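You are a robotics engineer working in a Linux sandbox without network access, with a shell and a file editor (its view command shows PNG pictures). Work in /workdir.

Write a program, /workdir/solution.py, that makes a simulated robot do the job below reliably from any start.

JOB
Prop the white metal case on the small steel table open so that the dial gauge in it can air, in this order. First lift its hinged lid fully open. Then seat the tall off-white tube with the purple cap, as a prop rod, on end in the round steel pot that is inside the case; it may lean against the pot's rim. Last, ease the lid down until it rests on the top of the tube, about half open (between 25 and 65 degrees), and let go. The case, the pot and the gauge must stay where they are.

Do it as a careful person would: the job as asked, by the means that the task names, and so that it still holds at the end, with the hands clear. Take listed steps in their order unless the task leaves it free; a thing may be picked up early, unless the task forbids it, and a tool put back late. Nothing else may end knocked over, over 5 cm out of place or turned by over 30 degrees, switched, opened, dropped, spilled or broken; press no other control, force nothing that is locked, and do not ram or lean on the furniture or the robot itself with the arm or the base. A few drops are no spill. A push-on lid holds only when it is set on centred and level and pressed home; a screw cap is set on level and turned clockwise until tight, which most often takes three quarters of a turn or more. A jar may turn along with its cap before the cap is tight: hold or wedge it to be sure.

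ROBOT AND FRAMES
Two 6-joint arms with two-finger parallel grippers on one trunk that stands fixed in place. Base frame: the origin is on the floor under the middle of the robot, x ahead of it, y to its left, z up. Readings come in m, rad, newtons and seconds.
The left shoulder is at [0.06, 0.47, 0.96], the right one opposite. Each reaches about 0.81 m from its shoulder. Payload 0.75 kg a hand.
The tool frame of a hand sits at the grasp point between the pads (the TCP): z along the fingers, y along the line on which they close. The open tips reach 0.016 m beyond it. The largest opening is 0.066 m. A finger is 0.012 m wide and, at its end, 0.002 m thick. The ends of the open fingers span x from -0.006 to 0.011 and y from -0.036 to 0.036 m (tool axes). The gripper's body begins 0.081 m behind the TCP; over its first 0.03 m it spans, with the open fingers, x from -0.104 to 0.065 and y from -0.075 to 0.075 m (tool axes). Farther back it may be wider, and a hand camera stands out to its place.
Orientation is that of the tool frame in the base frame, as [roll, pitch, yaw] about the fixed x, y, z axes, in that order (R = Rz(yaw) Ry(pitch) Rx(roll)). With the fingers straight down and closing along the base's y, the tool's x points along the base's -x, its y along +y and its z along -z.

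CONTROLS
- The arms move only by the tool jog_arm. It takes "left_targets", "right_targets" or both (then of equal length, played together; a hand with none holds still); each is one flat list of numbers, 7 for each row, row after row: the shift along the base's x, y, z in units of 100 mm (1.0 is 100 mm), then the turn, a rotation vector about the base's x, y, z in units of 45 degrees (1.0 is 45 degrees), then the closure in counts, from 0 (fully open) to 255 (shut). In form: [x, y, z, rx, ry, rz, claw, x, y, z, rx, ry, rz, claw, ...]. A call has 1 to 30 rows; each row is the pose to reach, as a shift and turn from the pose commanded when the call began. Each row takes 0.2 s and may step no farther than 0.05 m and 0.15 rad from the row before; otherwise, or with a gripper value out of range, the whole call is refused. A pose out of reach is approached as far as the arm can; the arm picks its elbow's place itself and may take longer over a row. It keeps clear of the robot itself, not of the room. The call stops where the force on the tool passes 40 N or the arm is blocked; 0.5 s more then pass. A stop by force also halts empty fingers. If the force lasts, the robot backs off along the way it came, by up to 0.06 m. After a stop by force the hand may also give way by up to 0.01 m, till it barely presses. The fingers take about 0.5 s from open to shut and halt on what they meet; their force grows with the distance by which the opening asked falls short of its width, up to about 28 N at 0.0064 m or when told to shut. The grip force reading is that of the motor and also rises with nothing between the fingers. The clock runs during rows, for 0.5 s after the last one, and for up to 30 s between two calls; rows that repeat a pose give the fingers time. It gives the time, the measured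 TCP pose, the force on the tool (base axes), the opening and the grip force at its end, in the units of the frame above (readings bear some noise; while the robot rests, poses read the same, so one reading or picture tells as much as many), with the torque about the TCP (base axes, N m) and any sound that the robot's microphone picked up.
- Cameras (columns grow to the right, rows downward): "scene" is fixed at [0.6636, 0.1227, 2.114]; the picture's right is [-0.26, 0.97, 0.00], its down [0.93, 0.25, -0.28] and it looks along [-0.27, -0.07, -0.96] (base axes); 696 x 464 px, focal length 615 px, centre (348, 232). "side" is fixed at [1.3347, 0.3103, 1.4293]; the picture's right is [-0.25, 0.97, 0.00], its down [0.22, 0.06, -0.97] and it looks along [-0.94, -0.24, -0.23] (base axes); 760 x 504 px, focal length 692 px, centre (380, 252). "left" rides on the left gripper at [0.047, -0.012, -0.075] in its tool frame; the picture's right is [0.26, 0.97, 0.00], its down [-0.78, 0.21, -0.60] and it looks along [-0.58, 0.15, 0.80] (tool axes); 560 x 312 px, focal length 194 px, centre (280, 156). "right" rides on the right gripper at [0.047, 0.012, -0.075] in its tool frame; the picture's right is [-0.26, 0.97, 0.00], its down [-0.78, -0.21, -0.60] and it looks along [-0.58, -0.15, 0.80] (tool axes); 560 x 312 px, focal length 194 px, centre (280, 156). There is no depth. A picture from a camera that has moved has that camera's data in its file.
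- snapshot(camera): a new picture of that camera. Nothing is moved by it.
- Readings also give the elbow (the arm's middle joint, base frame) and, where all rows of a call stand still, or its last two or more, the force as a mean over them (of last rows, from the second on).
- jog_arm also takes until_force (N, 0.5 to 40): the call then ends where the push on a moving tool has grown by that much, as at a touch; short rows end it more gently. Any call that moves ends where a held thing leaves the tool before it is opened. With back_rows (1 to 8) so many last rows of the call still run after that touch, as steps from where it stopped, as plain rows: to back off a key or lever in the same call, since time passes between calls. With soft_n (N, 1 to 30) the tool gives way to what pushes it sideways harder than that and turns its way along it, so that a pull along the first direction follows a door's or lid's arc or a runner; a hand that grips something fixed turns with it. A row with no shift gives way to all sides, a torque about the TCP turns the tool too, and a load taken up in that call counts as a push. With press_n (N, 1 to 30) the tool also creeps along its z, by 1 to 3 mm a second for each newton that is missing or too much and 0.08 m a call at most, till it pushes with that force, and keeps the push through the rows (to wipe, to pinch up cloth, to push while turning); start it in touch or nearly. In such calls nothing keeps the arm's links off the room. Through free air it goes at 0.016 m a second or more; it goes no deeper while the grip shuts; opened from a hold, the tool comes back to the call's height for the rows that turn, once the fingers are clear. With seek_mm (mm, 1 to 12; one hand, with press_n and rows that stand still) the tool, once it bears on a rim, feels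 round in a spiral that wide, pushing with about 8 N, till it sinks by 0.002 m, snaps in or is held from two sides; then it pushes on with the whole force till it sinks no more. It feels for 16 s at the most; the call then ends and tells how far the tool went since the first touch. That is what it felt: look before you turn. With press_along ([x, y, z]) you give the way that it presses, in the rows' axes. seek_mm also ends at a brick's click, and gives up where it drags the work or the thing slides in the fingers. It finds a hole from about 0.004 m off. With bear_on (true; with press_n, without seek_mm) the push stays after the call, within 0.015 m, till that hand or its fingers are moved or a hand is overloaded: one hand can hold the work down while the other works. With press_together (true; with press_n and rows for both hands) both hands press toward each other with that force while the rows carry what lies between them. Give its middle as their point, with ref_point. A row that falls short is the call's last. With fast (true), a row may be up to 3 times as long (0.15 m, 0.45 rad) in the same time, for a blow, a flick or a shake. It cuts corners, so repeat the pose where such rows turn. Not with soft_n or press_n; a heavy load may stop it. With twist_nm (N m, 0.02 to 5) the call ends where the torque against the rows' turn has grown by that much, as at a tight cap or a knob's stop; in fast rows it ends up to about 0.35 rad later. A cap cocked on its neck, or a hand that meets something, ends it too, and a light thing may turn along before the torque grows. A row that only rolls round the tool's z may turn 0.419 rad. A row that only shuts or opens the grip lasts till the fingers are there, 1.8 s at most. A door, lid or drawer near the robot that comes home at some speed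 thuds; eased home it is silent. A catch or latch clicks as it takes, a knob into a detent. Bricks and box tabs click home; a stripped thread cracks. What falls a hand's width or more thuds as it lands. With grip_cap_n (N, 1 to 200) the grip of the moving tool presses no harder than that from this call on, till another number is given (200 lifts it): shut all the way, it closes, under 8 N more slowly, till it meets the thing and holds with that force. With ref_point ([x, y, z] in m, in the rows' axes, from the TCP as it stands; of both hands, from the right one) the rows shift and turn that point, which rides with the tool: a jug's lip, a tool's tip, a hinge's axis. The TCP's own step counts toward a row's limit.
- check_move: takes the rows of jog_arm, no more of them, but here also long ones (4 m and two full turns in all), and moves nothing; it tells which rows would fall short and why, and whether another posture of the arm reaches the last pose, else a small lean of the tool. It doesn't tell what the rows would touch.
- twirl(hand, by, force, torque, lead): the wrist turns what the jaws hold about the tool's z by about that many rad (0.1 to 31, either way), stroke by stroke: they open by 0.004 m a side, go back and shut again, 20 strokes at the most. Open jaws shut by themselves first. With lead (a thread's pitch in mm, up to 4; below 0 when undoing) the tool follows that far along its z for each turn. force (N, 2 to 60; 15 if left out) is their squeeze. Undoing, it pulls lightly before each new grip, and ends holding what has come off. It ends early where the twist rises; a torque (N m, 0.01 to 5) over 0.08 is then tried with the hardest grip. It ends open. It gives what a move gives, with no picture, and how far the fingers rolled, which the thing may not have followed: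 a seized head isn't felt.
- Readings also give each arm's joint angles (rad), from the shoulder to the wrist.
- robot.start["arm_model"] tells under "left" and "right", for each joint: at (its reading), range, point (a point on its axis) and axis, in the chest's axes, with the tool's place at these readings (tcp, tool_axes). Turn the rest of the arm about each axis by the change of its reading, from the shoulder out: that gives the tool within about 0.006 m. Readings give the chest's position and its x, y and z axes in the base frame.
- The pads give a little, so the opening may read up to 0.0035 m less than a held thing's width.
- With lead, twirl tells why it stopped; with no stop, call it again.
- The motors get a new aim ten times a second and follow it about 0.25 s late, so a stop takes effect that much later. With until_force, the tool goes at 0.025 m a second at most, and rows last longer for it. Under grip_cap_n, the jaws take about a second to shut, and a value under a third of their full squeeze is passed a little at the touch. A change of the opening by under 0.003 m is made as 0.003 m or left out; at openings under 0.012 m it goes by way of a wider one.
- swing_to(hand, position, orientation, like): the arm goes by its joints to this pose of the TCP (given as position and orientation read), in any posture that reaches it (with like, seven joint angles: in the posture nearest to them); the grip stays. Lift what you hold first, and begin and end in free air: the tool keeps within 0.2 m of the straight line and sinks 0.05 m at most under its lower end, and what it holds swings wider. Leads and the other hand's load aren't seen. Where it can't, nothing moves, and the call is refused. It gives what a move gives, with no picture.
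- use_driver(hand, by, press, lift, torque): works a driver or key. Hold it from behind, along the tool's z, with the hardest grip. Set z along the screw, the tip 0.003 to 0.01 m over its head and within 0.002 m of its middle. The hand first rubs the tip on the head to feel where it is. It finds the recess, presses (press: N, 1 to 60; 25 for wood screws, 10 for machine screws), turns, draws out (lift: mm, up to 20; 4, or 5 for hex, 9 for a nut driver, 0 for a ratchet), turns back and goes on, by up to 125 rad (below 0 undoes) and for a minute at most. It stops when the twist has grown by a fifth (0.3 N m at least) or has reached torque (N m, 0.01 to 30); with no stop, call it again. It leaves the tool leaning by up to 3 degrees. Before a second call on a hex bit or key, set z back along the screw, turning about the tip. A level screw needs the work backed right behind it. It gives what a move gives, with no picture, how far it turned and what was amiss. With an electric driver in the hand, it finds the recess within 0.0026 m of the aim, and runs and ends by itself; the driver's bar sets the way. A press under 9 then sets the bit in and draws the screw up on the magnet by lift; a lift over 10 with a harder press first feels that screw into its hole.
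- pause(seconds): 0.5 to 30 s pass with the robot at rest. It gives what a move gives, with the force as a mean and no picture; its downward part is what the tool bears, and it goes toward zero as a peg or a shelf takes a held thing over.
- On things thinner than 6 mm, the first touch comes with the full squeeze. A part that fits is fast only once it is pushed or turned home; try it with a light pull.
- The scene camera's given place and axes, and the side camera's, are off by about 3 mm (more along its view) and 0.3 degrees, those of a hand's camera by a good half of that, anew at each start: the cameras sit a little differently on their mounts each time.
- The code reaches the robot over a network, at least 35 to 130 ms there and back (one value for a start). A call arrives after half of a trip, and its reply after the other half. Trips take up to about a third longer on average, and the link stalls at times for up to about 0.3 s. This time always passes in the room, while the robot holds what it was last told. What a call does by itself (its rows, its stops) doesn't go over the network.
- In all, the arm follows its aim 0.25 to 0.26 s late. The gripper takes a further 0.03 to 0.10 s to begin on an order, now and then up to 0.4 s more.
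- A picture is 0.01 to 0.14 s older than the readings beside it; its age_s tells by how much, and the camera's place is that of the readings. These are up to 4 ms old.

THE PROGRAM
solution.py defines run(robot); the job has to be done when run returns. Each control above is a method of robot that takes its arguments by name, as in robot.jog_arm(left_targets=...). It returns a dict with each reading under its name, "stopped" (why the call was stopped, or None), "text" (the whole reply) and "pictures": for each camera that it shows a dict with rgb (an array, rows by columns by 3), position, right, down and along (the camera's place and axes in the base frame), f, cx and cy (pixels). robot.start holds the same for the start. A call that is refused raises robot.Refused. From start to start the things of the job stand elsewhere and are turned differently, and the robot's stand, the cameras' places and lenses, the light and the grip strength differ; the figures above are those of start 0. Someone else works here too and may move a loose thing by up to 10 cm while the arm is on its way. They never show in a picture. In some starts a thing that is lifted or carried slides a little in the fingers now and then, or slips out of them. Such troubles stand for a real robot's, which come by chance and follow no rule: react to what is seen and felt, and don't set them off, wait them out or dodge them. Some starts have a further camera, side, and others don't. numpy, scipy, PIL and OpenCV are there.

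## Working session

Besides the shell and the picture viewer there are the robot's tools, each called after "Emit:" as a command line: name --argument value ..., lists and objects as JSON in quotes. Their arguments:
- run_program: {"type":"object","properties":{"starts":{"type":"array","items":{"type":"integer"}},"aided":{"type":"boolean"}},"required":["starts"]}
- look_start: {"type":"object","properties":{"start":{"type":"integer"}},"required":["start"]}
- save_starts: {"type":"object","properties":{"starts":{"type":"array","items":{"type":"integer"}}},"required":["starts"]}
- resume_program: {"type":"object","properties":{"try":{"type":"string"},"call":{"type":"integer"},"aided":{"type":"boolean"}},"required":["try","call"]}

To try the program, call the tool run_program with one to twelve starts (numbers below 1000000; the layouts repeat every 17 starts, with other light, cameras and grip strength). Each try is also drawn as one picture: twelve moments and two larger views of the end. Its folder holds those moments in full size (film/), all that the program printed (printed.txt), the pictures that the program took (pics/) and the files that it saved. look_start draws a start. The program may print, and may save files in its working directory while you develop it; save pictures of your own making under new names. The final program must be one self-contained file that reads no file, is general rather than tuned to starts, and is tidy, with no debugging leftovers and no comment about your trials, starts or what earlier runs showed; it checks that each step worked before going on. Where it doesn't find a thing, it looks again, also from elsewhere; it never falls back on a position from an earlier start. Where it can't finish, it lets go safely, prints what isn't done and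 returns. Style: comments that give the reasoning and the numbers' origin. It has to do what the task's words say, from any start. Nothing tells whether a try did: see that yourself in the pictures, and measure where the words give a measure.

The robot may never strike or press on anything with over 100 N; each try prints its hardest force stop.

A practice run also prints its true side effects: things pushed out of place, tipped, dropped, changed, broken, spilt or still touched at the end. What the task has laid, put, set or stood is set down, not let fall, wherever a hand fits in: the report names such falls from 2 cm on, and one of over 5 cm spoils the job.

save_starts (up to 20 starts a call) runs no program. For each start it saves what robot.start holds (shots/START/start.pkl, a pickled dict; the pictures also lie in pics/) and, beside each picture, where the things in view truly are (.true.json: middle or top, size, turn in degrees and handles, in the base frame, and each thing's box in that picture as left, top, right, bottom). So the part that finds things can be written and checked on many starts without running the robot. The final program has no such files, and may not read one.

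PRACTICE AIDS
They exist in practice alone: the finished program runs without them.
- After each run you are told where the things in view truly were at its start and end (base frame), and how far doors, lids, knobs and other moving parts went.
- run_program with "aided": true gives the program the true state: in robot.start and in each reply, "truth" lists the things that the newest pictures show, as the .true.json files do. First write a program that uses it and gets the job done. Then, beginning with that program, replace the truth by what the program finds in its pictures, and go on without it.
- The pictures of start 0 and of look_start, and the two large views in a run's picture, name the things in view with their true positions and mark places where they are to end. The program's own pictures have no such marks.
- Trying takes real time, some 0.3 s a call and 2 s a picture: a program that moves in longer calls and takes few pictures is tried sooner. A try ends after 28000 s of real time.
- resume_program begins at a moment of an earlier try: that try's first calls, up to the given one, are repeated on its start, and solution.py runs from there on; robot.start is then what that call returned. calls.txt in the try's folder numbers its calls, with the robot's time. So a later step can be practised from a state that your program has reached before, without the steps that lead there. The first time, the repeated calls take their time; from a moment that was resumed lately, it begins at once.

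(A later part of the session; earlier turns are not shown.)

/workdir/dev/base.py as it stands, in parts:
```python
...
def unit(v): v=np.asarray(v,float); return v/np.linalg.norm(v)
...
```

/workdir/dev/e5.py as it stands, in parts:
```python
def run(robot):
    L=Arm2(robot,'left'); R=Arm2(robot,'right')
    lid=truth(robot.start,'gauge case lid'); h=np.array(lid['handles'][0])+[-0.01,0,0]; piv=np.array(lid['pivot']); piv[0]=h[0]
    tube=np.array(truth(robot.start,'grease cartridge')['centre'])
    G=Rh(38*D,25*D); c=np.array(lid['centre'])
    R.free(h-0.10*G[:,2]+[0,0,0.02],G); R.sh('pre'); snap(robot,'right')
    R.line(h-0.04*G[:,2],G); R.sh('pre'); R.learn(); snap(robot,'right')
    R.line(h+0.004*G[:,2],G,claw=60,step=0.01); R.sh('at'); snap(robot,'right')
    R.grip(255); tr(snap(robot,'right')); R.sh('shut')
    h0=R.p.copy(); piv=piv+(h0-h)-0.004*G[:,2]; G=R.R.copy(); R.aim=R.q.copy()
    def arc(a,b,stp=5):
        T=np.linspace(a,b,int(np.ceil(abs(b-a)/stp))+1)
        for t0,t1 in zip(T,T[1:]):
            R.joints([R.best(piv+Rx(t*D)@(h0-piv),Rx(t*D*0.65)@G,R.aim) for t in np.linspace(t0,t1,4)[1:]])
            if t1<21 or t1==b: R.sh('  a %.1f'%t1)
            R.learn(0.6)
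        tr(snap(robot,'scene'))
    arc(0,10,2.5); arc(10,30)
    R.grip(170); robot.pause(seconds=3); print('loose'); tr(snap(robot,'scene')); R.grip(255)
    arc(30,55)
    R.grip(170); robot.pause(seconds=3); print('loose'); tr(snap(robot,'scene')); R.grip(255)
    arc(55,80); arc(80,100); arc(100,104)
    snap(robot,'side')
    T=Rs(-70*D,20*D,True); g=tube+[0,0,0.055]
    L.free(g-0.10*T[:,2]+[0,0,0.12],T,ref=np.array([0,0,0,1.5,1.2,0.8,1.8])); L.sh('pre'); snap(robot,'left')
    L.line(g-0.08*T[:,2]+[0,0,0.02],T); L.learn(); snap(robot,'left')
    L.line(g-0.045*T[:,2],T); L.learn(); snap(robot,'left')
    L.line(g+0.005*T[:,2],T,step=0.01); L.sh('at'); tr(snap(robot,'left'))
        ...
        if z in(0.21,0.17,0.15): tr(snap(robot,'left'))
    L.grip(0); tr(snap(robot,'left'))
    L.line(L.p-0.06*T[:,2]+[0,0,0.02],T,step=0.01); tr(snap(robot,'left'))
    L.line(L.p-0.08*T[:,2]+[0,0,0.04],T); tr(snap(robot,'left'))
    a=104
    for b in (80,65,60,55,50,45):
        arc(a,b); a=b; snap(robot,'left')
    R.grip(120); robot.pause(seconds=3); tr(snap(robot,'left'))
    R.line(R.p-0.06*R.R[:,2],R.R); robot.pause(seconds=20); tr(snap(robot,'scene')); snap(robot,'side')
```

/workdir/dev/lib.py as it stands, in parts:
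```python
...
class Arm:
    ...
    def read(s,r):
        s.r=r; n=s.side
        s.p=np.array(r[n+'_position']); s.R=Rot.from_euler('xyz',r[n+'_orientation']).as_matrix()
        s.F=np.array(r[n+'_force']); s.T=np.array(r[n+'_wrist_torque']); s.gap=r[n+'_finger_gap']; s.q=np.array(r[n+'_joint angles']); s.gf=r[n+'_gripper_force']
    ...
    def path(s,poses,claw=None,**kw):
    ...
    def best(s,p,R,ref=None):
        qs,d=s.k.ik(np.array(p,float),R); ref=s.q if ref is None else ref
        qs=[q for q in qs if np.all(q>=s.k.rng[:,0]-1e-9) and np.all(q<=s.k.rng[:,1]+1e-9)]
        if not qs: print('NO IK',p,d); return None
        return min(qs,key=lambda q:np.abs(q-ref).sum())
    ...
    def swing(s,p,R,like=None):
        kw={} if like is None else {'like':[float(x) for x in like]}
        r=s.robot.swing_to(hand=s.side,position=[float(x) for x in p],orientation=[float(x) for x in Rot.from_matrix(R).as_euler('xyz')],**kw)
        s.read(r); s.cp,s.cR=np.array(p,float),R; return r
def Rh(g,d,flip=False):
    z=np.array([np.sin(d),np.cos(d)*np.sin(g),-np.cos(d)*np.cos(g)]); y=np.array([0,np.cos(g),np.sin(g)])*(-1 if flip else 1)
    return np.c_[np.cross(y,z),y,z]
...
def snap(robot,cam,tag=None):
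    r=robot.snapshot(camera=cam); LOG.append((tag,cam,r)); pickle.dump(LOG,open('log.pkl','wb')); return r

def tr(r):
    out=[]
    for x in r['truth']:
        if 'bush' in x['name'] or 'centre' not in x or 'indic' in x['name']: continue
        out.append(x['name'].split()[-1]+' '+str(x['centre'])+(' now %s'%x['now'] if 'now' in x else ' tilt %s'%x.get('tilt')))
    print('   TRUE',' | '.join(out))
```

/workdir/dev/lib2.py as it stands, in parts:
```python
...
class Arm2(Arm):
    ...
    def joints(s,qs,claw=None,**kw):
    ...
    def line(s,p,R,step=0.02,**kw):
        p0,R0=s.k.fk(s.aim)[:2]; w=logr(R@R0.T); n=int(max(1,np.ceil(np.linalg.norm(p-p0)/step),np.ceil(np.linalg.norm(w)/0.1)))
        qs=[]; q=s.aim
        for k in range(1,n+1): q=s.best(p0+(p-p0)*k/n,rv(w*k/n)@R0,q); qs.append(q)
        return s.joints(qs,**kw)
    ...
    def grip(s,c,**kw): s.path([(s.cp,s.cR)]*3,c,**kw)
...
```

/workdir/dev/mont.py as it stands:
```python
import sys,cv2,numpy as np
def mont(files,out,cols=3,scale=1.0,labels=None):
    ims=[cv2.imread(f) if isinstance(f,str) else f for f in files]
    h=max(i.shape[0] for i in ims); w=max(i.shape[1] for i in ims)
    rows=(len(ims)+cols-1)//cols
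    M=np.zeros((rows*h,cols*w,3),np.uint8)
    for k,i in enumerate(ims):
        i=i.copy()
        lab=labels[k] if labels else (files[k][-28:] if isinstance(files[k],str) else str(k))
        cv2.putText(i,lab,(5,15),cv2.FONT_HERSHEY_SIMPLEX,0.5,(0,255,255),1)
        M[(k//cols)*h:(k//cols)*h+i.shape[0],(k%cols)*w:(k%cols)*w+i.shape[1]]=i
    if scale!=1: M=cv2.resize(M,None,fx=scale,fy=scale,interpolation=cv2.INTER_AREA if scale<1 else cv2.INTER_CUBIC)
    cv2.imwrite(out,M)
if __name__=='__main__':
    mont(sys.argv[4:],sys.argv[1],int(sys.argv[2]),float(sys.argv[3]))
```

```bash
cd /workdir; d=$(ls -d runs/* | tail -1); cat $d/printed.txt | sed 's/\. / /g; s/\.\]/]/g; s/  */ /g; s/cartridge/tube/; s/, / /g' | cut -c1-170 | head -70
```

```text
pre r err [ 1 -1 0] dq [ 0 1 0 -4 -7 3 4] bias [ 0 -19 0 -7 2 -1 0] F [-13.7 -17.3 -15.5] gap 0.0661
pre r err [-2 -0 2] dq [ 6 -7 0 6 -12 -7 12] bias [ 0 -19 0 -7 2 -1 0] F [3.8 3.6 8.8] gap 0.0661
at r err [-1 1 -2] dq [ 4 2 0 1 -8 3 7] bias [ -4 -14 0 -11 11 4 -9] F [-16.6 -21.6 -10.3] gap 0.05
 TRUE lid [0.46 -0.015 1.063] now -0.0 | tube [0.526 0.171 1.025] tilt 0 | case [0.459 -0.003 0.982] tilt 0 | pot [0.389 0.004 0.966] tilt 0
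shut r err [-1 3 0] dq [ 6 2 0 -2 -8 -8 -0] bias [ -4 -14 0 -11 11 4 -9] F [-7.1 -9 1.2] gap 0.0084
 a 2.5 r err [ 0 2 -5] dq [ 3 13 0 -7 -10 8 -4] bias [ -4 -14 0 -11 11 4 -9] F [18 24.1 12 ] gap 0.0084
 a 5.0 r err [-0 3 -9] dq [ 4 14 0 -3 -1 3 -11] bias [ -6 -22 0 -7 17 -1 -6] F [20 26.4 8.2] gap 0.0084
 a 7.5 r err [-0 2 -5] dq [ 3 10 0 -6 -1 4 -4] bias [ -8 -30 0 -5 17 -3 0] F [19.7 26.8 9.1] gap 0.0084
 a 10.0 r err [-0 0 -1] dq [ 2 -0 0 5 -4 -6 0] bias [-10 -36 0 -2 18 -5 3] F [18.5 25.9 9 ] gap 0.0084
 TRUE lid [0.46 -0.014 1.077] now 9.8 | tube [0.526 0.171 1.025] tilt 0 | case [0.459 -0.003 0.982] tilt 0 | pot [0.389 0.004 0.966] tilt 0
 a 15.0 r err [-0 0 -0] dq [ 1 3 0 -7 -6 7 5] bias [-12 -36 0 -5 20 -2 3] F [17.2 24.7 9.1] gap 0.0084
 a 20.0 r err [-0 1 -1] dq [ 2 5 0 -7 -8 7 6] bias [-12 -38 0 -0 24 -6 -1] F [16.1 21.2 7.4] gap 0.0084
 a 30.0 r err [-0 -1 0] dq [ 3 -5 0 6 -12 -6 10] bias [-14 -39 0 3 29 -9 -5] F [16 19.3 7 ] gap 0.008
 TRUE lid [0.46 -0.02 1.107] now 31.3 | tube [0.526 0.171 1.025] tilt 0 | case [0.46 -0.003 0.982] tilt 0 | pot [0.389 0.004 0.966] tilt 0
loose
 TRUE lid [0.46 -0.017 1.097] now 24.4 | tube [0.526 0.171 1.025] tilt 0 | case [0.46 -0.003 0.982] tilt 0 | pot [0.389 0.004 0.966] tilt 0
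 a 55.0 r err [ 1 -2 -2] dq [-1 -2 0 6 -0 -7 -2] bias [ -8 -40 0 -2 46 2 -11] F [19.1 14.5 0.4] gap 0.0115
 TRUE lid [0.46 -0.027 1.129] now 49.5 | tube [0.526 0.171 1.025] tilt 0 | case [0.46 0.002 0.982] tilt 0 | pot [0.39 0.012 0.966] tilt 0
 TEXT ['heard: thud']
loose
 TRUE lid [0.46 -0.01 1.063] now -0.0 | tube [0.526 0.171 1.025] tilt 0 | case [0.46 0.002 0.982] tilt 0 | pot [0.39 0.012 0.966] tilt 0
 a 80.0 r err [-0 -0 2] dq [ 3 -4 0 3 15 -7 -9] bias [ -6 -15 0 -1 19 18 -14] F [13.5 11.3 4.3] gap 0.0
 TRUE lid [0.46 -0.01 1.063] now -0.0 | tube [0.526 0.171 1.025] tilt 0 | case [0.46 0.002 0.982] tilt 0 | pot [0.39 0.012 0.966] tilt 0
 a 100.0 r err [ 0 -0 -0] dq [ 3 0 0 3 14 -1 -12] bias [ -6 -9 0 2 10 24 -10] F [2.2 1.8 7.1] gap 0.0
 TRUE lid [0.46 -0.01 1.063] now -0.0 | tube [0.526 0.171 1.025] tilt 0 | case [0.46 0.002 0.982] tilt 0 | pot [0.39 0.012 0.966] tilt 0
 a 104.0 r err [ 0 -0 -0] dq [ 0 0 0 2 4 2 -2] bias [ -8 -10 0 0 2 24 -3] F [2 2.2 6.6] gap 0.0
 TRUE lid [0.46 -0.01 1.063] now -0.0 | tube [0.526 0.171 1.025] tilt 0 | case [0.46 0.002 0.982] tilt 0 | pot [0.39 0.012 0.966] tilt 0
pre l err [-1 1 3] dq [ 4 1 0 -27 -31 11 26] bias [ 0 -19 0 -7 2 -1 0] F [-15.6 2.9 -9 ] gap 0.0661
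at l err [-2 -2 -2] dq [ 6 -0 0 5 -5 -6 15] bias [ 2 -11 0 5 31 -4 -23] F [-15.9 5.7 -0.6] gap 0.0661
 TRUE lid [0.46 -0.01 1.063] now -0.0 | tube [0.526 0.169 1.025] tilt 0 | case [0.46 0.002 0.982] tilt 0 | pot [0.39 0.012 0.966] tilt 0
shut l err [-1 -3 -2] dq [ 7 1 0 2 -1 -8 13] bias [ 2 -11 0 5 31 -4 -23] F [-15.5 4.1 -0.1] gap 0.0518
 TRUE lid [0.46 -0.01 1.063] now -0.0 | tube [0.53 0.171 1.026] tilt 2 | case [0.46 0.002 0.982] tilt 0 | pot [0.39 0.012 0.966] tilt 0
up l err [ -0 -5 -10] dq [ 8 12 0 4 -5 9 4] bias [ 2 -11 0 5 31 -4 -23] F [-19.4 5.4 -15.4] gap 0.0518
 TRUE lid [0.46 -0.01 1.063] now -0.0 | tube [0.526 0.172 1.171] tilt 3 | case [0.46 0.002 0.982] tilt 0 | pot [0.39 0.012 0.966] tilt 0
over l err [ 0 -1 -4] dq [ 1 7 0 -5 -6 4 5] bias [ -3 -20 0 2 35 -10 -26] F [-10.2 9.8 -9.7] gap 0.0514
 TRUE lid [0.46 -0.01 1.063] now -0.0 | tube [0.387 0.039 1.184] tilt 23 | case [0.46 0.002 0.982] tilt 0 | pot [0.39 0.012 0.966] tilt 0
 TRUE lid [0.46 -0.01 1.063] now -0.0 | tube [0.382 0.045 1.185] tilt 19 | case [0.46 0.002 0.982] tilt 0 | pot [0.39 0.012 0.966] tilt 0
z 0.250 l err [ -1 -0 -13] dq [-0 7 0 17 -2 6 20] bias [ -6 14 0 28 19 -2 -20] F [-15.8 15.9 2.4] gap 0.0508
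z 0.210 l err [ -2 -2 -16] dq [ 5 15 0 9 -18 7 12] bias [ -6 14 0 28 19 -2 -20] F [ 3.4 -2.1 15.2] gap 0.0504
 TRUE lid [0.488 -0.048 1.063] now -0.0 | tube [0.394 0.033 1.101] tilt 49 | pot [0.416 -0.036 0.966] tilt 0 | case [0.487 -0.036 0.982] tilt 0
z 0.180 l err [-2 1 14] dq [ -0 -16 0 -11 -0 6 20] bias [ -6 14 0 28 19 -2 -20] F [ 7.4 -2.8 32.2] gap 0.0504
z 0.170 l err [-2 2 23] dq [ -2 -30 0 -14 6 7 17] bias [ -6 14 0 28 19 -2 -20] F [ 9.1 -3.7 35.8] gap 0.0504
 TRUE lid [0.488 -0.048 1.063] now -0.0 | tube [0.394 0.036 1.098] tilt 46 | pot [0.416 -0.036 0.966] tilt 0 | case [0.487 -0.036 0.982] tilt 0
z 0.165 l err [-3 3 28] dq [ -3 -36 0 -18 6 7 18] bias [ -6 14 0 28 19 -2 -20] F [ 8.3 -0.5 38.7] gap 0.0504
z 0.160 l err [-3 3 34] dq [ -5 -42 0 -19 23 12 10] bias [ -6 14 0 28 19 -2 -20] F [ 8.5 -4.5 8.4] gap 0.0504
z 0.155 l err [-3 4 39] dq [ -7 -47 0 -21 25 14 8] bias [ -6 14 0 28 19 -2 -20] F [ 5.9 -3.9 10.5] gap 0.0504
z 0.150 l err [-2 5 43] dq [ -9 -53 0 -23 20 16 6] bias [ -6 14 0 28 19 -2 -20] F [ 6.3 -3.3 8.9] gap 0.0504
 TRUE lid [0.489 -0.048 1.063] now -0.0 | tube [0.396 0.038 1.096] tilt 44 | pot [0.416 -0.037 0.966] tilt 0 | case [0.487 -0.037 0.982] tilt 0
 TRUE lid [0.489 -0.049 1.063] now -0.0 | tube [0.393 0.08 1.024] tilt 31 | pot [0.417 -0.037 0.966] tilt 0 | case [0.488 -0.037 0.982] tilt 0
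 TRUE lid [0.489 -0.049 1.063] now -0.0 | tube [0.393 0.08 1.024] tilt 31 | case [0.488 -0.037 0.982] tilt 0 | pot [0.417 -0.037 0.966] tilt 0
 TRUE lid [0.489 -0.049 1.063] now -0.0 | tube [0.393 0.08 1.024] tilt 31 | case [0.488 -0.037 0.982] tilt 0 | pot [0.417 -0.037 0.966] tilt 0
 a 80.0 r err [ 0 -0 -2] dq [ -1 3 0 -1 -11 -2 8] bias [-7 -5 0 -6 -0 22 -9] F [-11.5 -9.2 -6.2] gap 0.0
 TRUE lid [0.489 -0.049 1.063] now -0.0 | tube [0.393 0.08 1.024] tilt 31 | case [0.488 -0.037 0.982] tilt 0 | pot [0.417 -0.037 0.966] tilt 0
 a 65.0 r err [-1 1 -2] dq [-0 3 0 -1 -9 7 6] bias [ -6 -8 0 -7 12 19 -17] F [-12.7 -11.1 -5.9] gap 0.0
 TRUE lid [0.489 -0.049 1.063] now -0.0 | tube [0.393 0.08 1.024] tilt 31 | case [0.488 -0.037 0.982] tilt 0 | pot [0.417 -0.037 0.966] tilt 0
 a 60.0 r err [ 0 -0 -1] dq [-0 1 0 1 -9 -1 8] bias [ -6 -10 0 -6 17 15 -21] F [-12.8 -10.1 -6.7] gap 0.0
 TRUE lid [0.489 -0.049 1.063] now -0.0 | tube [0.393 0.08 1.024] tilt 31 | case [0.488 -0.037 0.982] tilt 0 | pot [0.417 -0.037 0.966] tilt 0
 a 55.0 r err [-1 -1 -2] dq [-1 -1 0 2 -0 7 -4] bias [ -5 -10 0 -7 22 15 -26] F [-13.3 -10.6 -8 ] gap 0.0
 TRUE lid [0.489 -0.049 1.063] now -0.0 | tube [0.393 0.08 1.024] tilt 31 | case [0.488 -0.037 0.982] tilt 0 | pot [0.417 -0.037 0.966] tilt 0
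 a 50.0 r err [-1 0 -1] dq [ 0 2 0 -5 -9 14 8] bias [ -5 -9 0 -8 23 11 -23] F [-10 -9.8 -6 ] gap 0.0
 TRUE lid [0.489 -0.049 1.063] now -0.0 | tube [0.393 0.08 1.024] tilt 31 | case [0.488 -0.037 0.982] tilt 0 | pot [0.417 -0.037 0.966] tilt 0
 a 45.0 r err [-1 1 -1] dq [ 2 0 0 1 -7 1 8] bias [ -5 -11 0 -5 28 3 -28] F [-14.1 -13 -9.8] gap 0.0
 TRUE lid [0.489 -0.049 1.063] now -0.0 | tube [0.393 0.08 1.024] tilt 31 | case [0.488 -0.037 0.982] tilt 0 | pot [0.417 -0.037 0.966] tilt 0
 TRUE lid [0.489 -0.049 1.063] now -0.0 | tube [0.393 0.08 1.024] tilt 31 | case [0.488 -0.037 0.982] tilt 0 | pot [0.417 -0.037 0.966] tilt 0
 TRUE lid [0.489 -0.049 1.063] now -0.0 | tube [0.393 0.08 1.024] tilt 31 | case [0.488 -0.037 0.982] tilt 0 | pot [0.417 -0.037 0.966] tilt 0
```

```bash
cd /workdir; python3 - <<'E'
s=open('dev/e5.py').read()
s=s.replace("    R.grip(170); robot.pause(seconds=3); print('loose'); tr(snap(robot,'scene')); R.grip(255)\n","")
s=s.replace("if t1<21 or t1==b:","if t1==b:")
s=s.replace("    R.line(R.p-0.06*R.R[:,2],R.R); robot.pause(seconds=20); tr(snap(robot,'scene')); snap(robot,'side')","    R.line(R.p-0.06*R.R[:,2],R.R); robot.pause(seconds=20); tr(snap(robot,'scene')); snap(robot,'side'); snap(robot,'left'); snap(robot,'right'); print('.\\n'*400)")
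open('dev/e5.py','w').write(s)
E
cat dev/base.py dev/lib.py dev/lib2.py dev/e5.py > solution.py; sed -i "s/print('.\\\\n'\*400)/print(' '*2500)/" solution.py; tail -1 solution.py
cat > dev/pr.sh <<'E'
d=${1:-$(ls -d runs/* | tail -1)}; cat $d/printed.txt | sed 's/\. / /g; s/\.\]/]/g; s/  */ /g; s/cartridge/tube/; s/, / /g; s/bias [^F]*F/F/' | cut -c1-170
E
```

```text
    R.line(R.p-0.06*R.R[:,2],R.R); robot.pause(seconds=20); tr(snap(robot,'scene')); snap(robot,'side'); snap(robot,'left'); snap(robot,'right'); print(' '*2500)
```

Emit:
run_program --starts '[11]' --aided true

```text
start 11: the program ran to its end; ended at 111 s after 105 calls; force stops 0; side effects: gauge case lid is still touched; picture: runs/007_start11/film.png
truly, at the start (base frame, m): gauge case lid middle [0.46, -0.014, 1.063], turned to -0.0 degrees (shut 0.0, open 100.0); grease cartridge middle [0.526, 0.171, 1.025], turned 19.0 degrees; bronze bush middle [0.6, 0.285, 0.94], turned 90.0 degrees
truly, at the end (base frame, m): gauge case lid middle [0.458, -0.069, 1.138], turned to 57.8 degrees (shut 0.0, open 100.0); grease cartridge middle [0.389, -0.014, 1.037], turned 13.0 degrees; gauge case middle [0.459, -0.032, 0.982], turned 178.0 degrees; oil pot middle [0.389, -0.019, 0.966], turned 88.0 degrees; dial indicator middle [0.542, -0.046, 0.936], turned 88.0 degrees; bronze bush middle [0.6, 0.285, 0.94], turned 90.0 degrees
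truly, parts that move: gauge case lid turns from 0 (shut) to 100 (open) degrees: -0 at the start, -0 to 91.8 on the way, 57.8 at the end
```

```bash
cd /workdir; sh dev/pr.sh | tail -n +6
```

```text
 a 10.0 r err [-0 0 -1] dq [ 0 2 0 3 3 -2 -3] F [19.1 26.9 9 ] gap 0.0084
 TRUE lid [0.46 -0.014 1.077] now 9.8 | tube [0.526 0.171 1.025] tilt 0 | case [0.459 -0.003 0.982] tilt 0 | pot [0.389 0.004 0.966] tilt 0
 a 30.0 r err [-0 -1 0] dq [ 1 -6 0 8 -6 -6 7] F [15.9 19.1 7 ] gap 0.008
 TRUE lid [0.46 -0.02 1.107] now 31.4 | tube [0.526 0.171 1.025] tilt 0 | case [0.46 -0.003 0.982] tilt 0 | pot [0.389 0.004 0.966] tilt 0
 a 55.0 r err [ 3 -1 -2] dq [ 1 3 0 -1 -12 -7 8] F [14.8 15.7 0.1] gap 0.008
 TRUE lid [0.463 -0.04 1.136] now 56.2 | tube [0.526 0.171 1.025] tilt 0 | case [0.463 -0.004 0.982] tilt 0 | pot [0.393 0.003 0.966] tilt 0
 a 80.0 r err [ 2 1 -3] dq [ 3 5 0 1 8 -9 -7] F [21.9 16.1 -6.6] gap 0.008
 TRUE lid [0.463 -0.073 1.154] now 80.2 | tube [0.526 0.171 1.025] tilt 0 | case [0.463 -0.008 0.982] tilt 0 | pot [0.392 -0.001 0.966] tilt 0
 a 100.0 r err [-2 -0 7] dq [ 3 -12 0 -6 3 -8 11] F [ 5.4 6.3 -2.1] gap 0.0077
 TRUE lid [0.461 -0.113 1.157] now 87.2 | tube [0.526 0.171 1.025] tilt 0 | case [0.46 -0.039 0.982] tilt 0 | pot [0.39 -0.032 0.966] tilt 0
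 a 104.0 r err [-3 -3 9] dq [ 0 -19 0 1 9 -0 3] F [3.3 6.7 1.5] gap 0.0077
 TRUE lid [0.46 -0.12 1.158] now 91.2 | tube [0.526 0.171 1.025] tilt 0 | case [0.459 -0.041 0.982] tilt 0 | pot [0.389 -0.033 0.966] tilt 0
pre l err [-2 1 3] dq [ 2 -2 0 -21 -26 11 23] F [-15.1 2.6 -8.3] gap 0.0661
at l err [-2 -1 -3] dq [ 2 -0 0 11 8 1 -1] F [-15.7 5.8 -1.6] gap 0.0661
 TRUE lid [0.46 -0.121 1.158] now 91.7 | tube [0.526 0.17 1.025] tilt 0 | case [0.459 -0.041 0.982] tilt 0 | pot [0.389 -0.033 0.966] tilt 0
shut l err [-2 -2 -3] dq [ 6 1 0 7 8 -8 3] F [-15 5.3 -0.1] gap 0.0518
 TRUE lid [0.46 -0.121 1.158] now 91.8 | tube [0.53 0.171 1.026] tilt 2 | case [0.459 -0.041 0.982] tilt 0 | pot [0.389 -0.033 0.966] tilt 0
up l err [ 1 -1 -11] dq [ 2 10 0 7 -5 7 -1] F [-19.7 5.6 -14.5] gap 0.0518
 TRUE lid [0.46 -0.121 1.158] now 91.8 | tube [0.528 0.174 1.171] tilt 3 | case [0.459 -0.041 0.982] tilt 0 | pot [0.389 -0.033 0.966] tilt 0
over l err [-1 -2 -7] dq [ 0 12 0 -6 -1 15 6] F [-14.1 15.9 -15.4] gap 0.0518
 TRUE lid [0.46 -0.122 1.158] now 91.8 | tube [0.39 -0.027 1.175] tilt 3 | case [0.459 -0.041 0.982] tilt 0 | pot [0.389 -0.033 0.966] tilt 0
 TRUE lid [0.46 -0.122 1.158] now 91.8 | tube [0.394 -0.028 1.119] tilt 3 | pot [0.389 -0.033 0.966] tilt 0 | case [0.459 -0.041 0.982] tilt 0
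z 0.250 l err [ 1 -0 -3] dq [ 1 -0 0 7 -4 -8 4] F [ 17.5 -17.3 2.2] gap 0.0518
z 0.210 l err [-1 1 -0] dq [ 2 -5 0 6 -8 -7 5] F [ 5.7 -5.3 0.4] gap 0.0518
 TRUE lid [0.46 -0.122 1.158] now 91.8 | tube [0.388 -0.025 1.09] tilt 2 | pot [0.389 -0.033 0.966] tilt 0 | case [0.459 -0.041 0.982] tilt 0
z 0.180 l err [0 3 8] dq [ 2 -19 0 3 -19 -16 21] F [1.5 0.7 0.6] gap 0.0518
z 0.170 l err [-0 3 7] dq [ 4 -19 0 7 -18 -21 18] F [1.4 0.2 3.1] gap 0.0518
 TRUE lid [0.46 -0.122 1.158] now 91.8 | tube [0.39 -0.022 1.056] tilt 2 | pot [0.388 -0.032 0.966] tilt 0 | case [0.459 -0.041 0.982] tilt 0
z 0.165 l err [-1 3 7] dq [ 4 -23 0 9 -16 -22 18] F [1.1 0.3 3.1] gap 0.0518
z 0.160 l err [-0 3 7] dq [ 4 -20 0 7 -16 -22 18] F [ 1.6 -0.6 2.1] gap 0.0518
z 0.155 l err [0 2 7] dq [ 4 -19 0 6 -16 -21 17] F [ 0.7 -0.6 2.4] gap 0.0518
z 0.150 l err [0 2 8] dq [ 4 -19 0 4 -10 -23 13] F [ 2.3 -0.5 3.5] gap 0.0518
 TRUE lid [0.46 -0.122 1.158] now 91.8 | tube [0.391 -0.023 1.038] tilt 2 | pot [0.388 -0.03 0.966] tilt 0 | case [0.459 -0.041 0.982] tilt 0
 TRUE lid [0.46 -0.122 1.158] now 91.8 | tube [0.388 -0.022 1.037] tilt 0 | pot [0.388 -0.03 0.966] tilt 0 | case [0.459 -0.041 0.982] tilt 0
 TRUE lid [0.46 -0.122 1.158] now 91.8 | tube [0.388 -0.022 1.037] tilt 0 | pot [0.388 -0.03 0.966] tilt 0 | case [0.459 -0.041 0.982] tilt 0
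 TRUE lid [0.46 -0.122 1.158] now 91.8 | tube [0.388 -0.022 1.037] tilt 0 | case [0.459 -0.041 0.982] tilt 0 | pot [0.388 -0.03 0.966] tilt 0
 a 80.0 r err [ 1 0 -4] dq [ -4 6 0 -4 -22 5 8] F [-18.4 -11.5 -12.7] gap 0.0077
 TRUE lid [0.463 -0.088 1.145] now 65.8 | tube [0.39 -0.024 1.037] tilt 0 | case [0.462 -0.042 0.982] tilt 0 | pot [0.39 -0.033 0.966] tilt 0
 a 65.0 r err [ 2 -1 -2] dq [-3 5 0 -1 -4 3 -1] F [-16.4 -15 -14.6] gap 0.0077
 TRUE lid [0.463 -0.068 1.141] now 56.5 | tube [0.391 -0.018 1.039] tilt 3 | case [0.462 -0.039 0.986] tilt 3 | pot [0.391 -0.03 0.969] tilt 3
 a 60.0 r err [ 2 -2 0] dq [ -4 1 0 -3 -11 1 10] F [-16.7 -15.1 -15.1] gap 0.0077
 TRUE lid [0.463 -0.061 1.14] now 54.3 | tube [0.391 -0.015 1.04] tilt 4 | case [0.462 -0.037 0.987] tilt 4 | pot [0.391 -0.028 0.97] tilt 4
 a 55.0 r err [ 1 -2 0] dq [ -4 -1 0 -5 -19 9 17] F [-15.9 -14.4 -15.6] gap 0.0077
 TRUE lid [0.462 -0.055 1.137] now 50.5 | tube [0.39 -0.009 1.041] tilt 7 | case [0.462 -0.036 0.987] tilt 4 | pot [0.391 -0.027 0.97] tilt 4
 a 50.0 r err [ 0 -1 -0] dq [ 0 -2 0 2 -8 -2 11] F [-15 -16.6 -15.5] gap 0.0077
 TRUE lid [0.461 -0.048 1.132] now 46.2 | tube [0.39 0.003 1.041] tilt 10 | case [0.461 -0.032 0.987] tilt 4 | pot [0.39 -0.022 0.97] tilt 4
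 a 45.0 r err [ 0 -2 5] dq [-5 -7 0 -3 -0 4 10] F [-13.5 -18.2 -13.5] gap 0.0077
 TRUE lid [0.46 -0.042 1.132] now 45.0 | tube [0.39 0.009 1.042] tilt 13 | case [0.461 -0.03 0.989] tilt 5 | pot [0.39 -0.019 0.972] tilt 7
 TRUE lid [0.46 -0.053 1.125] now 44.2 | tube [0.39 0.005 1.04] tilt 10 | case [0.46 -0.031 0.984] tilt 1 | pot [0.389 -0.018 0.967] tilt 1
 TRUE lid [0.458 -0.069 1.138] now 57.8 | tube [0.389 -0.014 1.037] tilt 0 | case [0.459 -0.032 0.982] tilt 0 | pot [0.389 -0.019 0.966] tilt 0
 
```

```bash
cd /workdir; cat > dev/e6.py <<'E'
def run(robot):
    R=Arm2(robot,'right'); L=Arm2(robot,'left')
    G=Rh(68*D,33*D); u=unit([0.294,0.466,0.33]); P=lambda d: R.k.S+u*d+R.k.L3*G[:,2]
    q=R.best(P(0.5),G); R.swing(P(0.5),G,q); R.aim=q; R.bias[3]=-0.007
    for d in (0.56,0.58,0.59,0.595,0.599,0.602,0.604,0.605,0.602,0.599,0.595,0.59,0.58):
        R.line(P(d),G); W=R.p-R.k.L3*R.R[:,2]-R.k.S
        print(d,'%.4f'%np.linalg.norm(W),'q3 %.2f'%R.q[3],'F %.1f'%np.linalg.norm(R.F),'err',((R.p-P(d))*1000).round(1),R.r['stopped'])
    print(' '*2500)
E
cat dev/base.py dev/lib.py dev/lib2.py dev/e6.py > solution.py
```

```text
(no output)
```

Emit:
run_program --starts '[12]'

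```text
start 12: the program ran to its end; ended at 15 s after 14 calls; force stops 3, the hardest at 40 N; side effects: none; picture: runs/008_start12/film.png
truly, at the start (base frame, m): gauge case lid middle [0.491, 0.101, 1.063], turned to -0.0 degrees (shut 0.0, open 100.0); grease cartridge middle [0.373, 0.346, 1.025], turned 101.0 degrees; bronze bush middle [0.631, 0.4, 0.94], turned 90.0 degrees
truly, at the end (base frame, m): gauge case lid middle [0.491, 0.101, 1.063], turned to -0.0 degrees (shut 0.0, open 100.0); grease cartridge middle [0.373, 0.346, 1.025], turned 101.0 degrees; gauge case middle [0.491, 0.113, 0.982], turned -180.0 degrees; bronze bush middle [0.631, 0.4, 0.94], turned 90.0 degrees
truly, parts that move: gauge case lid turns from 0 (shut) to 100 (open) degrees: -0 at the start, -0 to -0 on the way, -0 at the end
```

```bash
cd /workdir; sh dev/pr.sh; python3 -c "
import pickle,sys; sys.path.insert(0,'dev')
from mont import mont
L=pickle.load(open('runs/007_start11/log.pkl','rb'))
ims=[r['pictures'][c]['rgb'][:,:,::-1].copy() for t,c,r in L if c=='left']
mont([ims[i] for i in (0,1,2,4,5,6,7,10,13)],'dev/m1.png',3,1.0)
"
```

```text
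0.56 0.5584 q3 0.99 F 27.0 err [ 0.1 -0.3 -5.2] None
0.58 0.5793 q3 0.79 F 32.3 err [ 0.6 0.5 -5.2] None
0.59 0.5891 q3 0.67 F 36.1 err [ 0.7 0.3 -5.4] None
0.595 0.5934 q3 0.60 F 36.0 err [ 0.6 -0.1 -6 ] None
0.599 0.5984 q3 0.51 F 35.6 err [ 0.8 0.4 -5.6] None
0.602 0.6011 q3 0.44 F 34.5 err [ 0.6 0.5 -5.6] None
0.604 0.6029 q3 0.39 F 31.2 err [ 0.7 0.5 -6 ] None
0.605 0.6044 q3 0.34 F 25.9 err [ 0.9 0.6 -5.9] None
0.602 0.6011 q3 0.45 F 35.7 err [ 2.5 2.4 -12.7] None
 TEXT ['stopped in row 1 (right hand): the force on the tool passed its limit at 40 N (the readings are from after the stop); the commanded pose is now the measured one']
STOP stopped in row 1 (right hand): the force on the tool passed its limit at 40 N (the readings are from after the stop); the commanded pose is now the measured one
0.599 0.5981 q3 0.51 F 2.2 err [ 2 2.2 -11.3] stopped in row 1 (right hand): the force on the tool passed its limit at 40 N (the readings are from after the stop); the co
 TEXT ['stopped in row 1 (right hand): the force on the tool passed its limit at 40 N (the readings are from after the stop); the commanded pose is now the measured one']
STOP stopped in row 1 (right hand): the force on the tool passed its limit at 40 N (the readings are from after the stop); the commanded pose is now the measured one
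0.595 0.5971 q3 0.54 F 36.1 err [0.9 0.2 3.1] stopped in row 1 (right hand): the force on the tool passed its limit at 40 N (the readings are from after the stop); the co
 TEXT ['stopped in row 1 (right hand): the force on the tool passed its limit at 40 N (the readings are from after the stop); the commanded pose is now the measured one']
STOP stopped in row 1 (right hand): the force on the tool passed its limit at 40 N (the readings are from after the stop); the commanded pose is now the measured one
0.59 0.5918 q3 0.63 F 34.4 err [1.5 1.9 0.2] stopped in row 1 (right hand): the force on the tool passed its limit at 40 N (the readings are from after the stop); the com
0.58 0.5822 q3 0.76 F 35.2 err [ 0.8 -0 6.3] None
 
```

View /workdir/dev/m1.png

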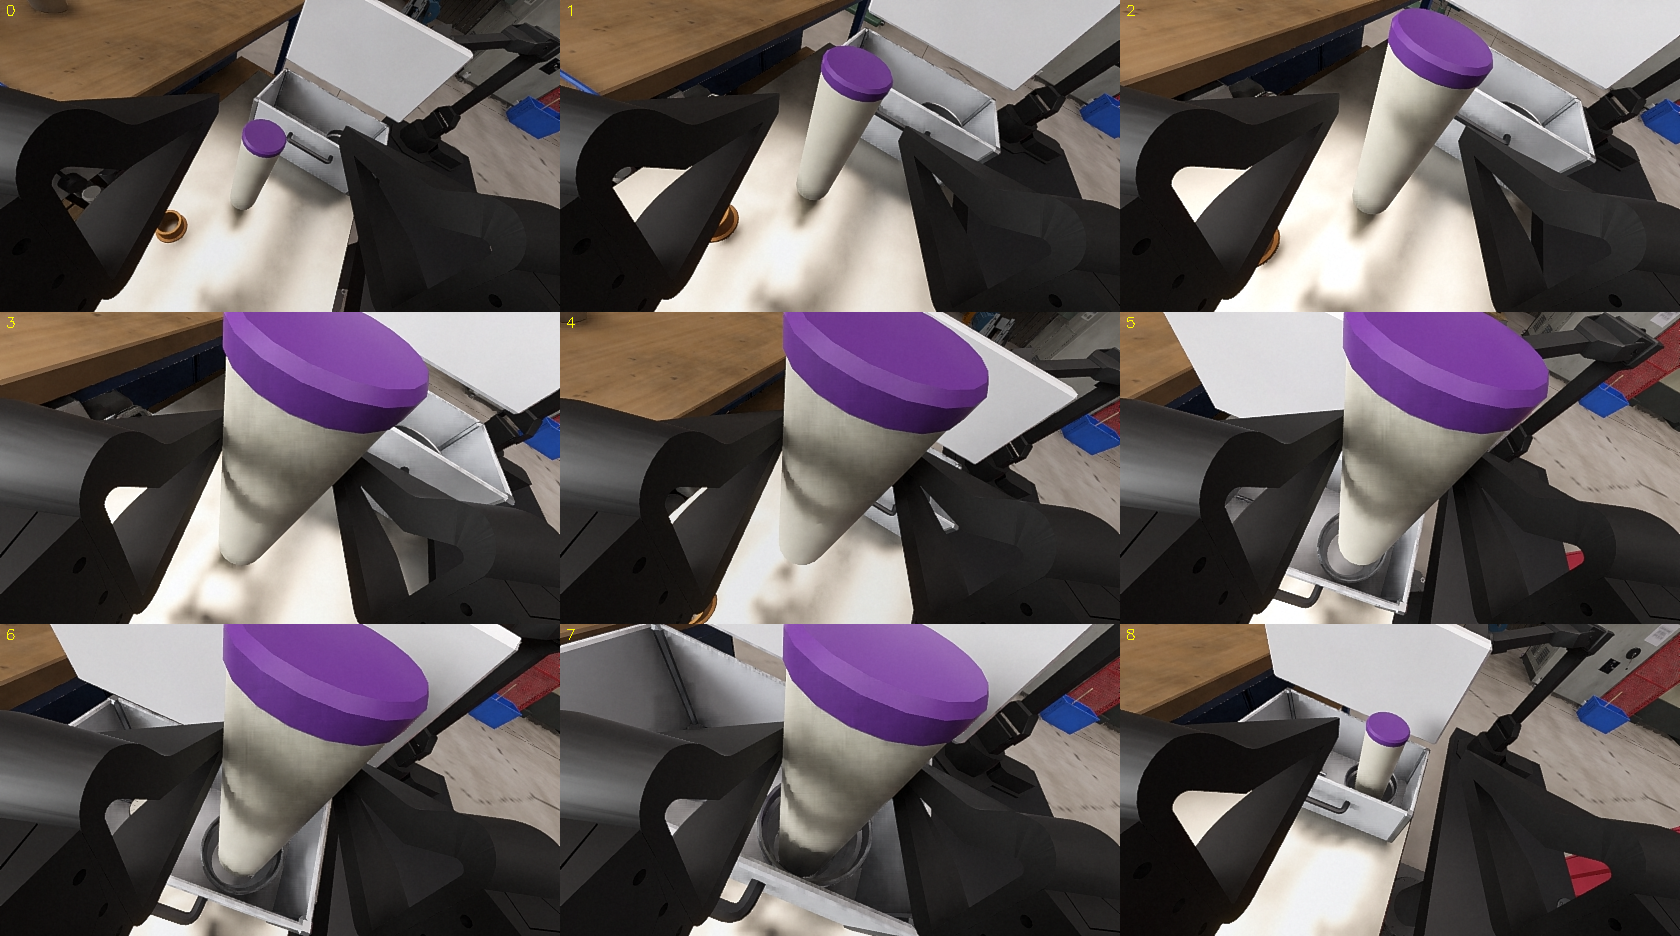

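```bash
cd /workdir; cat > dev/e6.py <<'E'
def run(robot):
    R=Arm2(robot,'right'); L=Arm2(robot,'left')
    G=Rh(68*D,33*D); u=unit([0.294,0.466,0.33]); P=lambda d: R.k.S+u*d+R.k.L3*G[:,2]
    q=R.best(P(0.5),G); R.swing(P(0.5),G,q); R.aim=q
    out=[]
    for d in (0.56,0.58,0.59,0.595,0.599,0.595,0.59,0.58,0.57,0.56):
        q=R.best(P(d),G); n=int(np.abs(q-R.aim).max()/(0.012 if d>0.565 else 0.04))+1; a=R.aim.copy()
        R.joints([a+(q-a)*k/n for k in range(1,n+1)])
        out.append('%.3f:%.0f%s(%.0f,%.0f)'%(d,np.linalg.norm(R.F),'S' if R.r['stopped'] else '',*((R.q-q)[[1,3]]*1000)))
        if R.r['stopped']: R.aim=R.q.copy()
    print('RES',' '.join(out))
    print(' '*2500)
E
cat dev/base.py dev/lib.py dev/lib2.py dev/e6.py > solution.py
```

```text
(no output)
```

Emit:
run_program --starts '[12,29,46,16,33,10]' --aided true

```text
start 12: the program ran to its end; ended at 25 s after 11 calls; force stops 4, the hardest at 40 N; side effects: none; picture: runs/009_start12/film.png
truly, at the start (base frame, m): gauge case lid middle [0.491, 0.101, 1.063], turned to -0.0 degrees (shut 0.0, open 100.0); grease cartridge middle [0.373, 0.346, 1.025], turned 101.0 degrees; bronze bush middle [0.631, 0.4, 0.94], turned 90.0 degrees
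truly, at the end (base frame, m): gauge case lid middle [0.491, 0.101, 1.063], turned to -0.0 degrees (shut 0.0, open 100.0); grease cartridge middle [0.373, 0.346, 1.025], turned 101.0 degrees; gauge case middle [0.491, 0.113, 0.982], turned -180.0 degrees; bronze bush middle [0.631, 0.4, 0.94], turned 90.0 degrees
truly, parts that move: gauge case lid turns from 0 (shut) to 100 (open) degrees: -0 at the start, -0 to -0 on the way, -0 at the end

start 29: the program ran to its end; ended at 25 s after 11 calls; force stops 4, the hardest at 40 N; side effects: none; picture: runs/009_start29/film.png
truly, at the start (base frame, m): gauge case lid middle [0.491, 0.101, 1.063], turned to -0.0 degrees (shut 0.0, open 100.0); grease cartridge middle [0.373, 0.346, 1.025], turned 101.0 degrees; bronze bush middle [0.631, 0.4, 0.94], turned 90.0 degrees; oil pot middle [0.421, 0.12, 0.966], turned 90.0 degrees
truly, at the end (base frame, m): gauge case lid middle [0.491, 0.101, 1.063], turned to -0.0 degrees (shut 0.0, open 100.0); grease cartridge middle [0.373, 0.346, 1.025], turned 101.0 degrees; oil pot middle [0.421, 0.12, 0.966], turned 90.0 degrees; gauge case middle [0.491, 0.113, 0.982], turned -180.0 degrees; bronze bush middle [0.631, 0.4, 0.94], turned 90.0 degrees
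truly, parts that move: gauge case lid turns from 0 (shut) to 100 (open) degrees: -0 at the start, -0 to -0 on the way, -0 at the end

start 46: the program ran to its end; ended at 25 s after 11 calls; force stops 4, the hardest at 40 N; side effects: none; picture: runs/009_start46/film.png
truly, at the start (base frame, m): gauge case lid middle [0.491, 0.101, 1.063], turned to -0.0 degrees (shut 0.0, open 100.0); grease cartridge middle [0.373, 0.346, 1.025], turned 101.0 degrees; bronze bush middle [0.631, 0.4, 0.94], turned 90.0 degrees; oil pot middle [0.421, 0.12, 0.966], turned 90.0 degrees
truly, at the end (base frame, m): gauge case lid middle [0.491, 0.101, 1.063], turned to -0.0 degrees (shut 0.0, open 100.0); grease cartridge middle [0.373, 0.346, 1.025], turned 101.0 degrees; oil pot middle [0.421, 0.12, 0.966], turned 90.0 degrees; gauge case middle [0.491, 0.113, 0.982], turned -180.0 degrees; bronze bush middle [0.631, 0.4, 0.94], turned 90.0 degrees
truly, parts that move: gauge case lid turns from 0 (shut) to 100 (open) degrees: -0 at the start, -0 to -0 on the way, -0 at the end

start 16: the program ran to its end; ended at 27 s after 11 calls; force stops 0; side effects: none; picture: runs/009_start16/film.png
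truly, at the start (base frame, m): gauge case lid middle [0.543, 0.051, 1.063], turned to -0.0 degrees (shut 0.0, open 100.0); grease cartridge middle [0.577, 0.273, 1.025], turned 116.0 degrees
truly, at the end (base frame, m): gauge case lid middle [0.543, 0.051, 1.063], turned to -0.0 degrees (shut 0.0, open 100.0); grease cartridge middle [0.577, 0.273, 1.025], turned 116.0 degrees; oil pot middle [0.473, 0.07, 0.966], turned 90.0 degrees; gauge case middle [0.543, 0.063, 0.982], turned -180.0 degrees; bronze bush middle [0.683, 0.35, 0.94], turned 90.0 degrees
truly, parts that move: gauge case lid turns from 0 (shut) to 100 (open) degrees: -0 at the start, -0 to -0 on the way, -0 at the end

start 33: the program ran to its end; ended at 27 s after 11 calls; force stops 0; side effects: none; picture: runs/009_start33/film.png
truly, at the start (base frame, m): gauge case lid middle [0.543, 0.051, 1.063], turned to -0.0 degrees (shut 0.0, open 100.0); grease cartridge middle [0.577, 0.273, 1.025], turned 116.0 degrees
truly, at the end (base frame, m): gauge case lid middle [0.543, 0.051, 1.063], turned to -0.0 degrees (shut 0.0, open 100.0); grease cartridge middle [0.577, 0.273, 1.025], turned 116.0 degrees; gauge case middle [0.543, 0.063, 0.982], turned -180.0 degrees; bronze bush middle [0.683, 0.35, 0.94], turned 90.0 degrees
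truly, parts that move: gauge case lid turns from 0 (shut) to 100 (open) degrees: -0 at the start, -0 to -0 on the way, -0 at the end

start 10: the program ran to its end; ended at 27 s after 11 calls; force stops 0; side effects: none; picture: runs/009_start10/film.png
truly, at the start (base frame, m): gauge case lid middle [0.51, 0.045, 1.063], turned to -0.0 degrees (shut 0.0, open 100.0); grease cartridge middle [0.437, 0.287, 1.025], turned -120.0 degrees; bronze bush middle [0.65, 0.344, 0.94], turned 90.0 degrees
truly, at the end (base frame, m): gauge case lid middle [0.51, 0.045, 1.063], turned to -0.0 degrees (shut 0.0, open 100.0); grease cartridge middle [0.437, 0.287, 1.025], turned -120.0 degrees; gauge case middle [0.51, 0.057, 0.982], turned -180.0 degrees; bronze bush middle [0.65, 0.344, 0.94], turned 90.0 degrees
truly, parts that move: gauge case lid turns from 0 (shut) to 100 (open) degrees: -0 at the start, -0 to -0 on the way, -0 at the end
```

```bash
cd /workdir; for d in $(ls -d runs/* | tail -6); do grep RES $d/printed.txt; done
```

```text
RES 0.560:27(-5,16) 0.580:31(3,2) 0.590:34(3,10) 0.595:35(6,3) 0.599:35(0,11) 0.595:6(16,-8) 0.590:38(17,-11) 0.580:34(8,7) 0.570:30(10,3) 0.560:29(9,2)
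RES 0.560:28(-0,11) 0.580:34(4,4) 0.590:36(8,-8) 0.595:37(-3,16) 0.599:36(8,-5) 0.595:31S(30,-31) 0.590:18S(52,-108) 0.580:7S(100,-219) 0.570:23S(130,-303) 0.560:31(-7,-18)
RES 0.560:25(2,4) 0.580:29(5,-4) 0.590:32(1,6) 0.595:32(1,6) 0.599:31(5,-1) 0.595:37(19,-4) 0.590:37(22,-12) 0.580:34(15,2) 0.570:28(18,-7) 0.560:28(16,-5)
RES 0.560:28(5,1) 0.580:33(-2,15) 0.590:37(-1,9) 0.595:37(6,3) 0.599:36(6,-3) 0.595:15S(44,-56) 0.590:11S(48,-101) 0.580:23S(97,-219) 0.570:26S(128,-303) 0.560:31(-11,-8)
RES 0.560:25(1,4) 0.580:29(7,-2) 0.590:31(5,-3) 0.595:32(1,4) 0.599:32(5,0) 0.595:7(15,4) 0.590:37(24,-12) 0.580:35(17,-2) 0.570:31(20,-11) 0.560:29(16,-7)
RES 0.560:29(-0,11) 0.580:33(2,4) 0.590:36(5,0) 0.595:37(6,3) 0.599:37(-1,12) 0.595:25S(39,-54) 0.590:25S(62,-122) 0.580:3S(107,-233) 0.570:30S(132,-302) 0.560:30(-4,-20)
```

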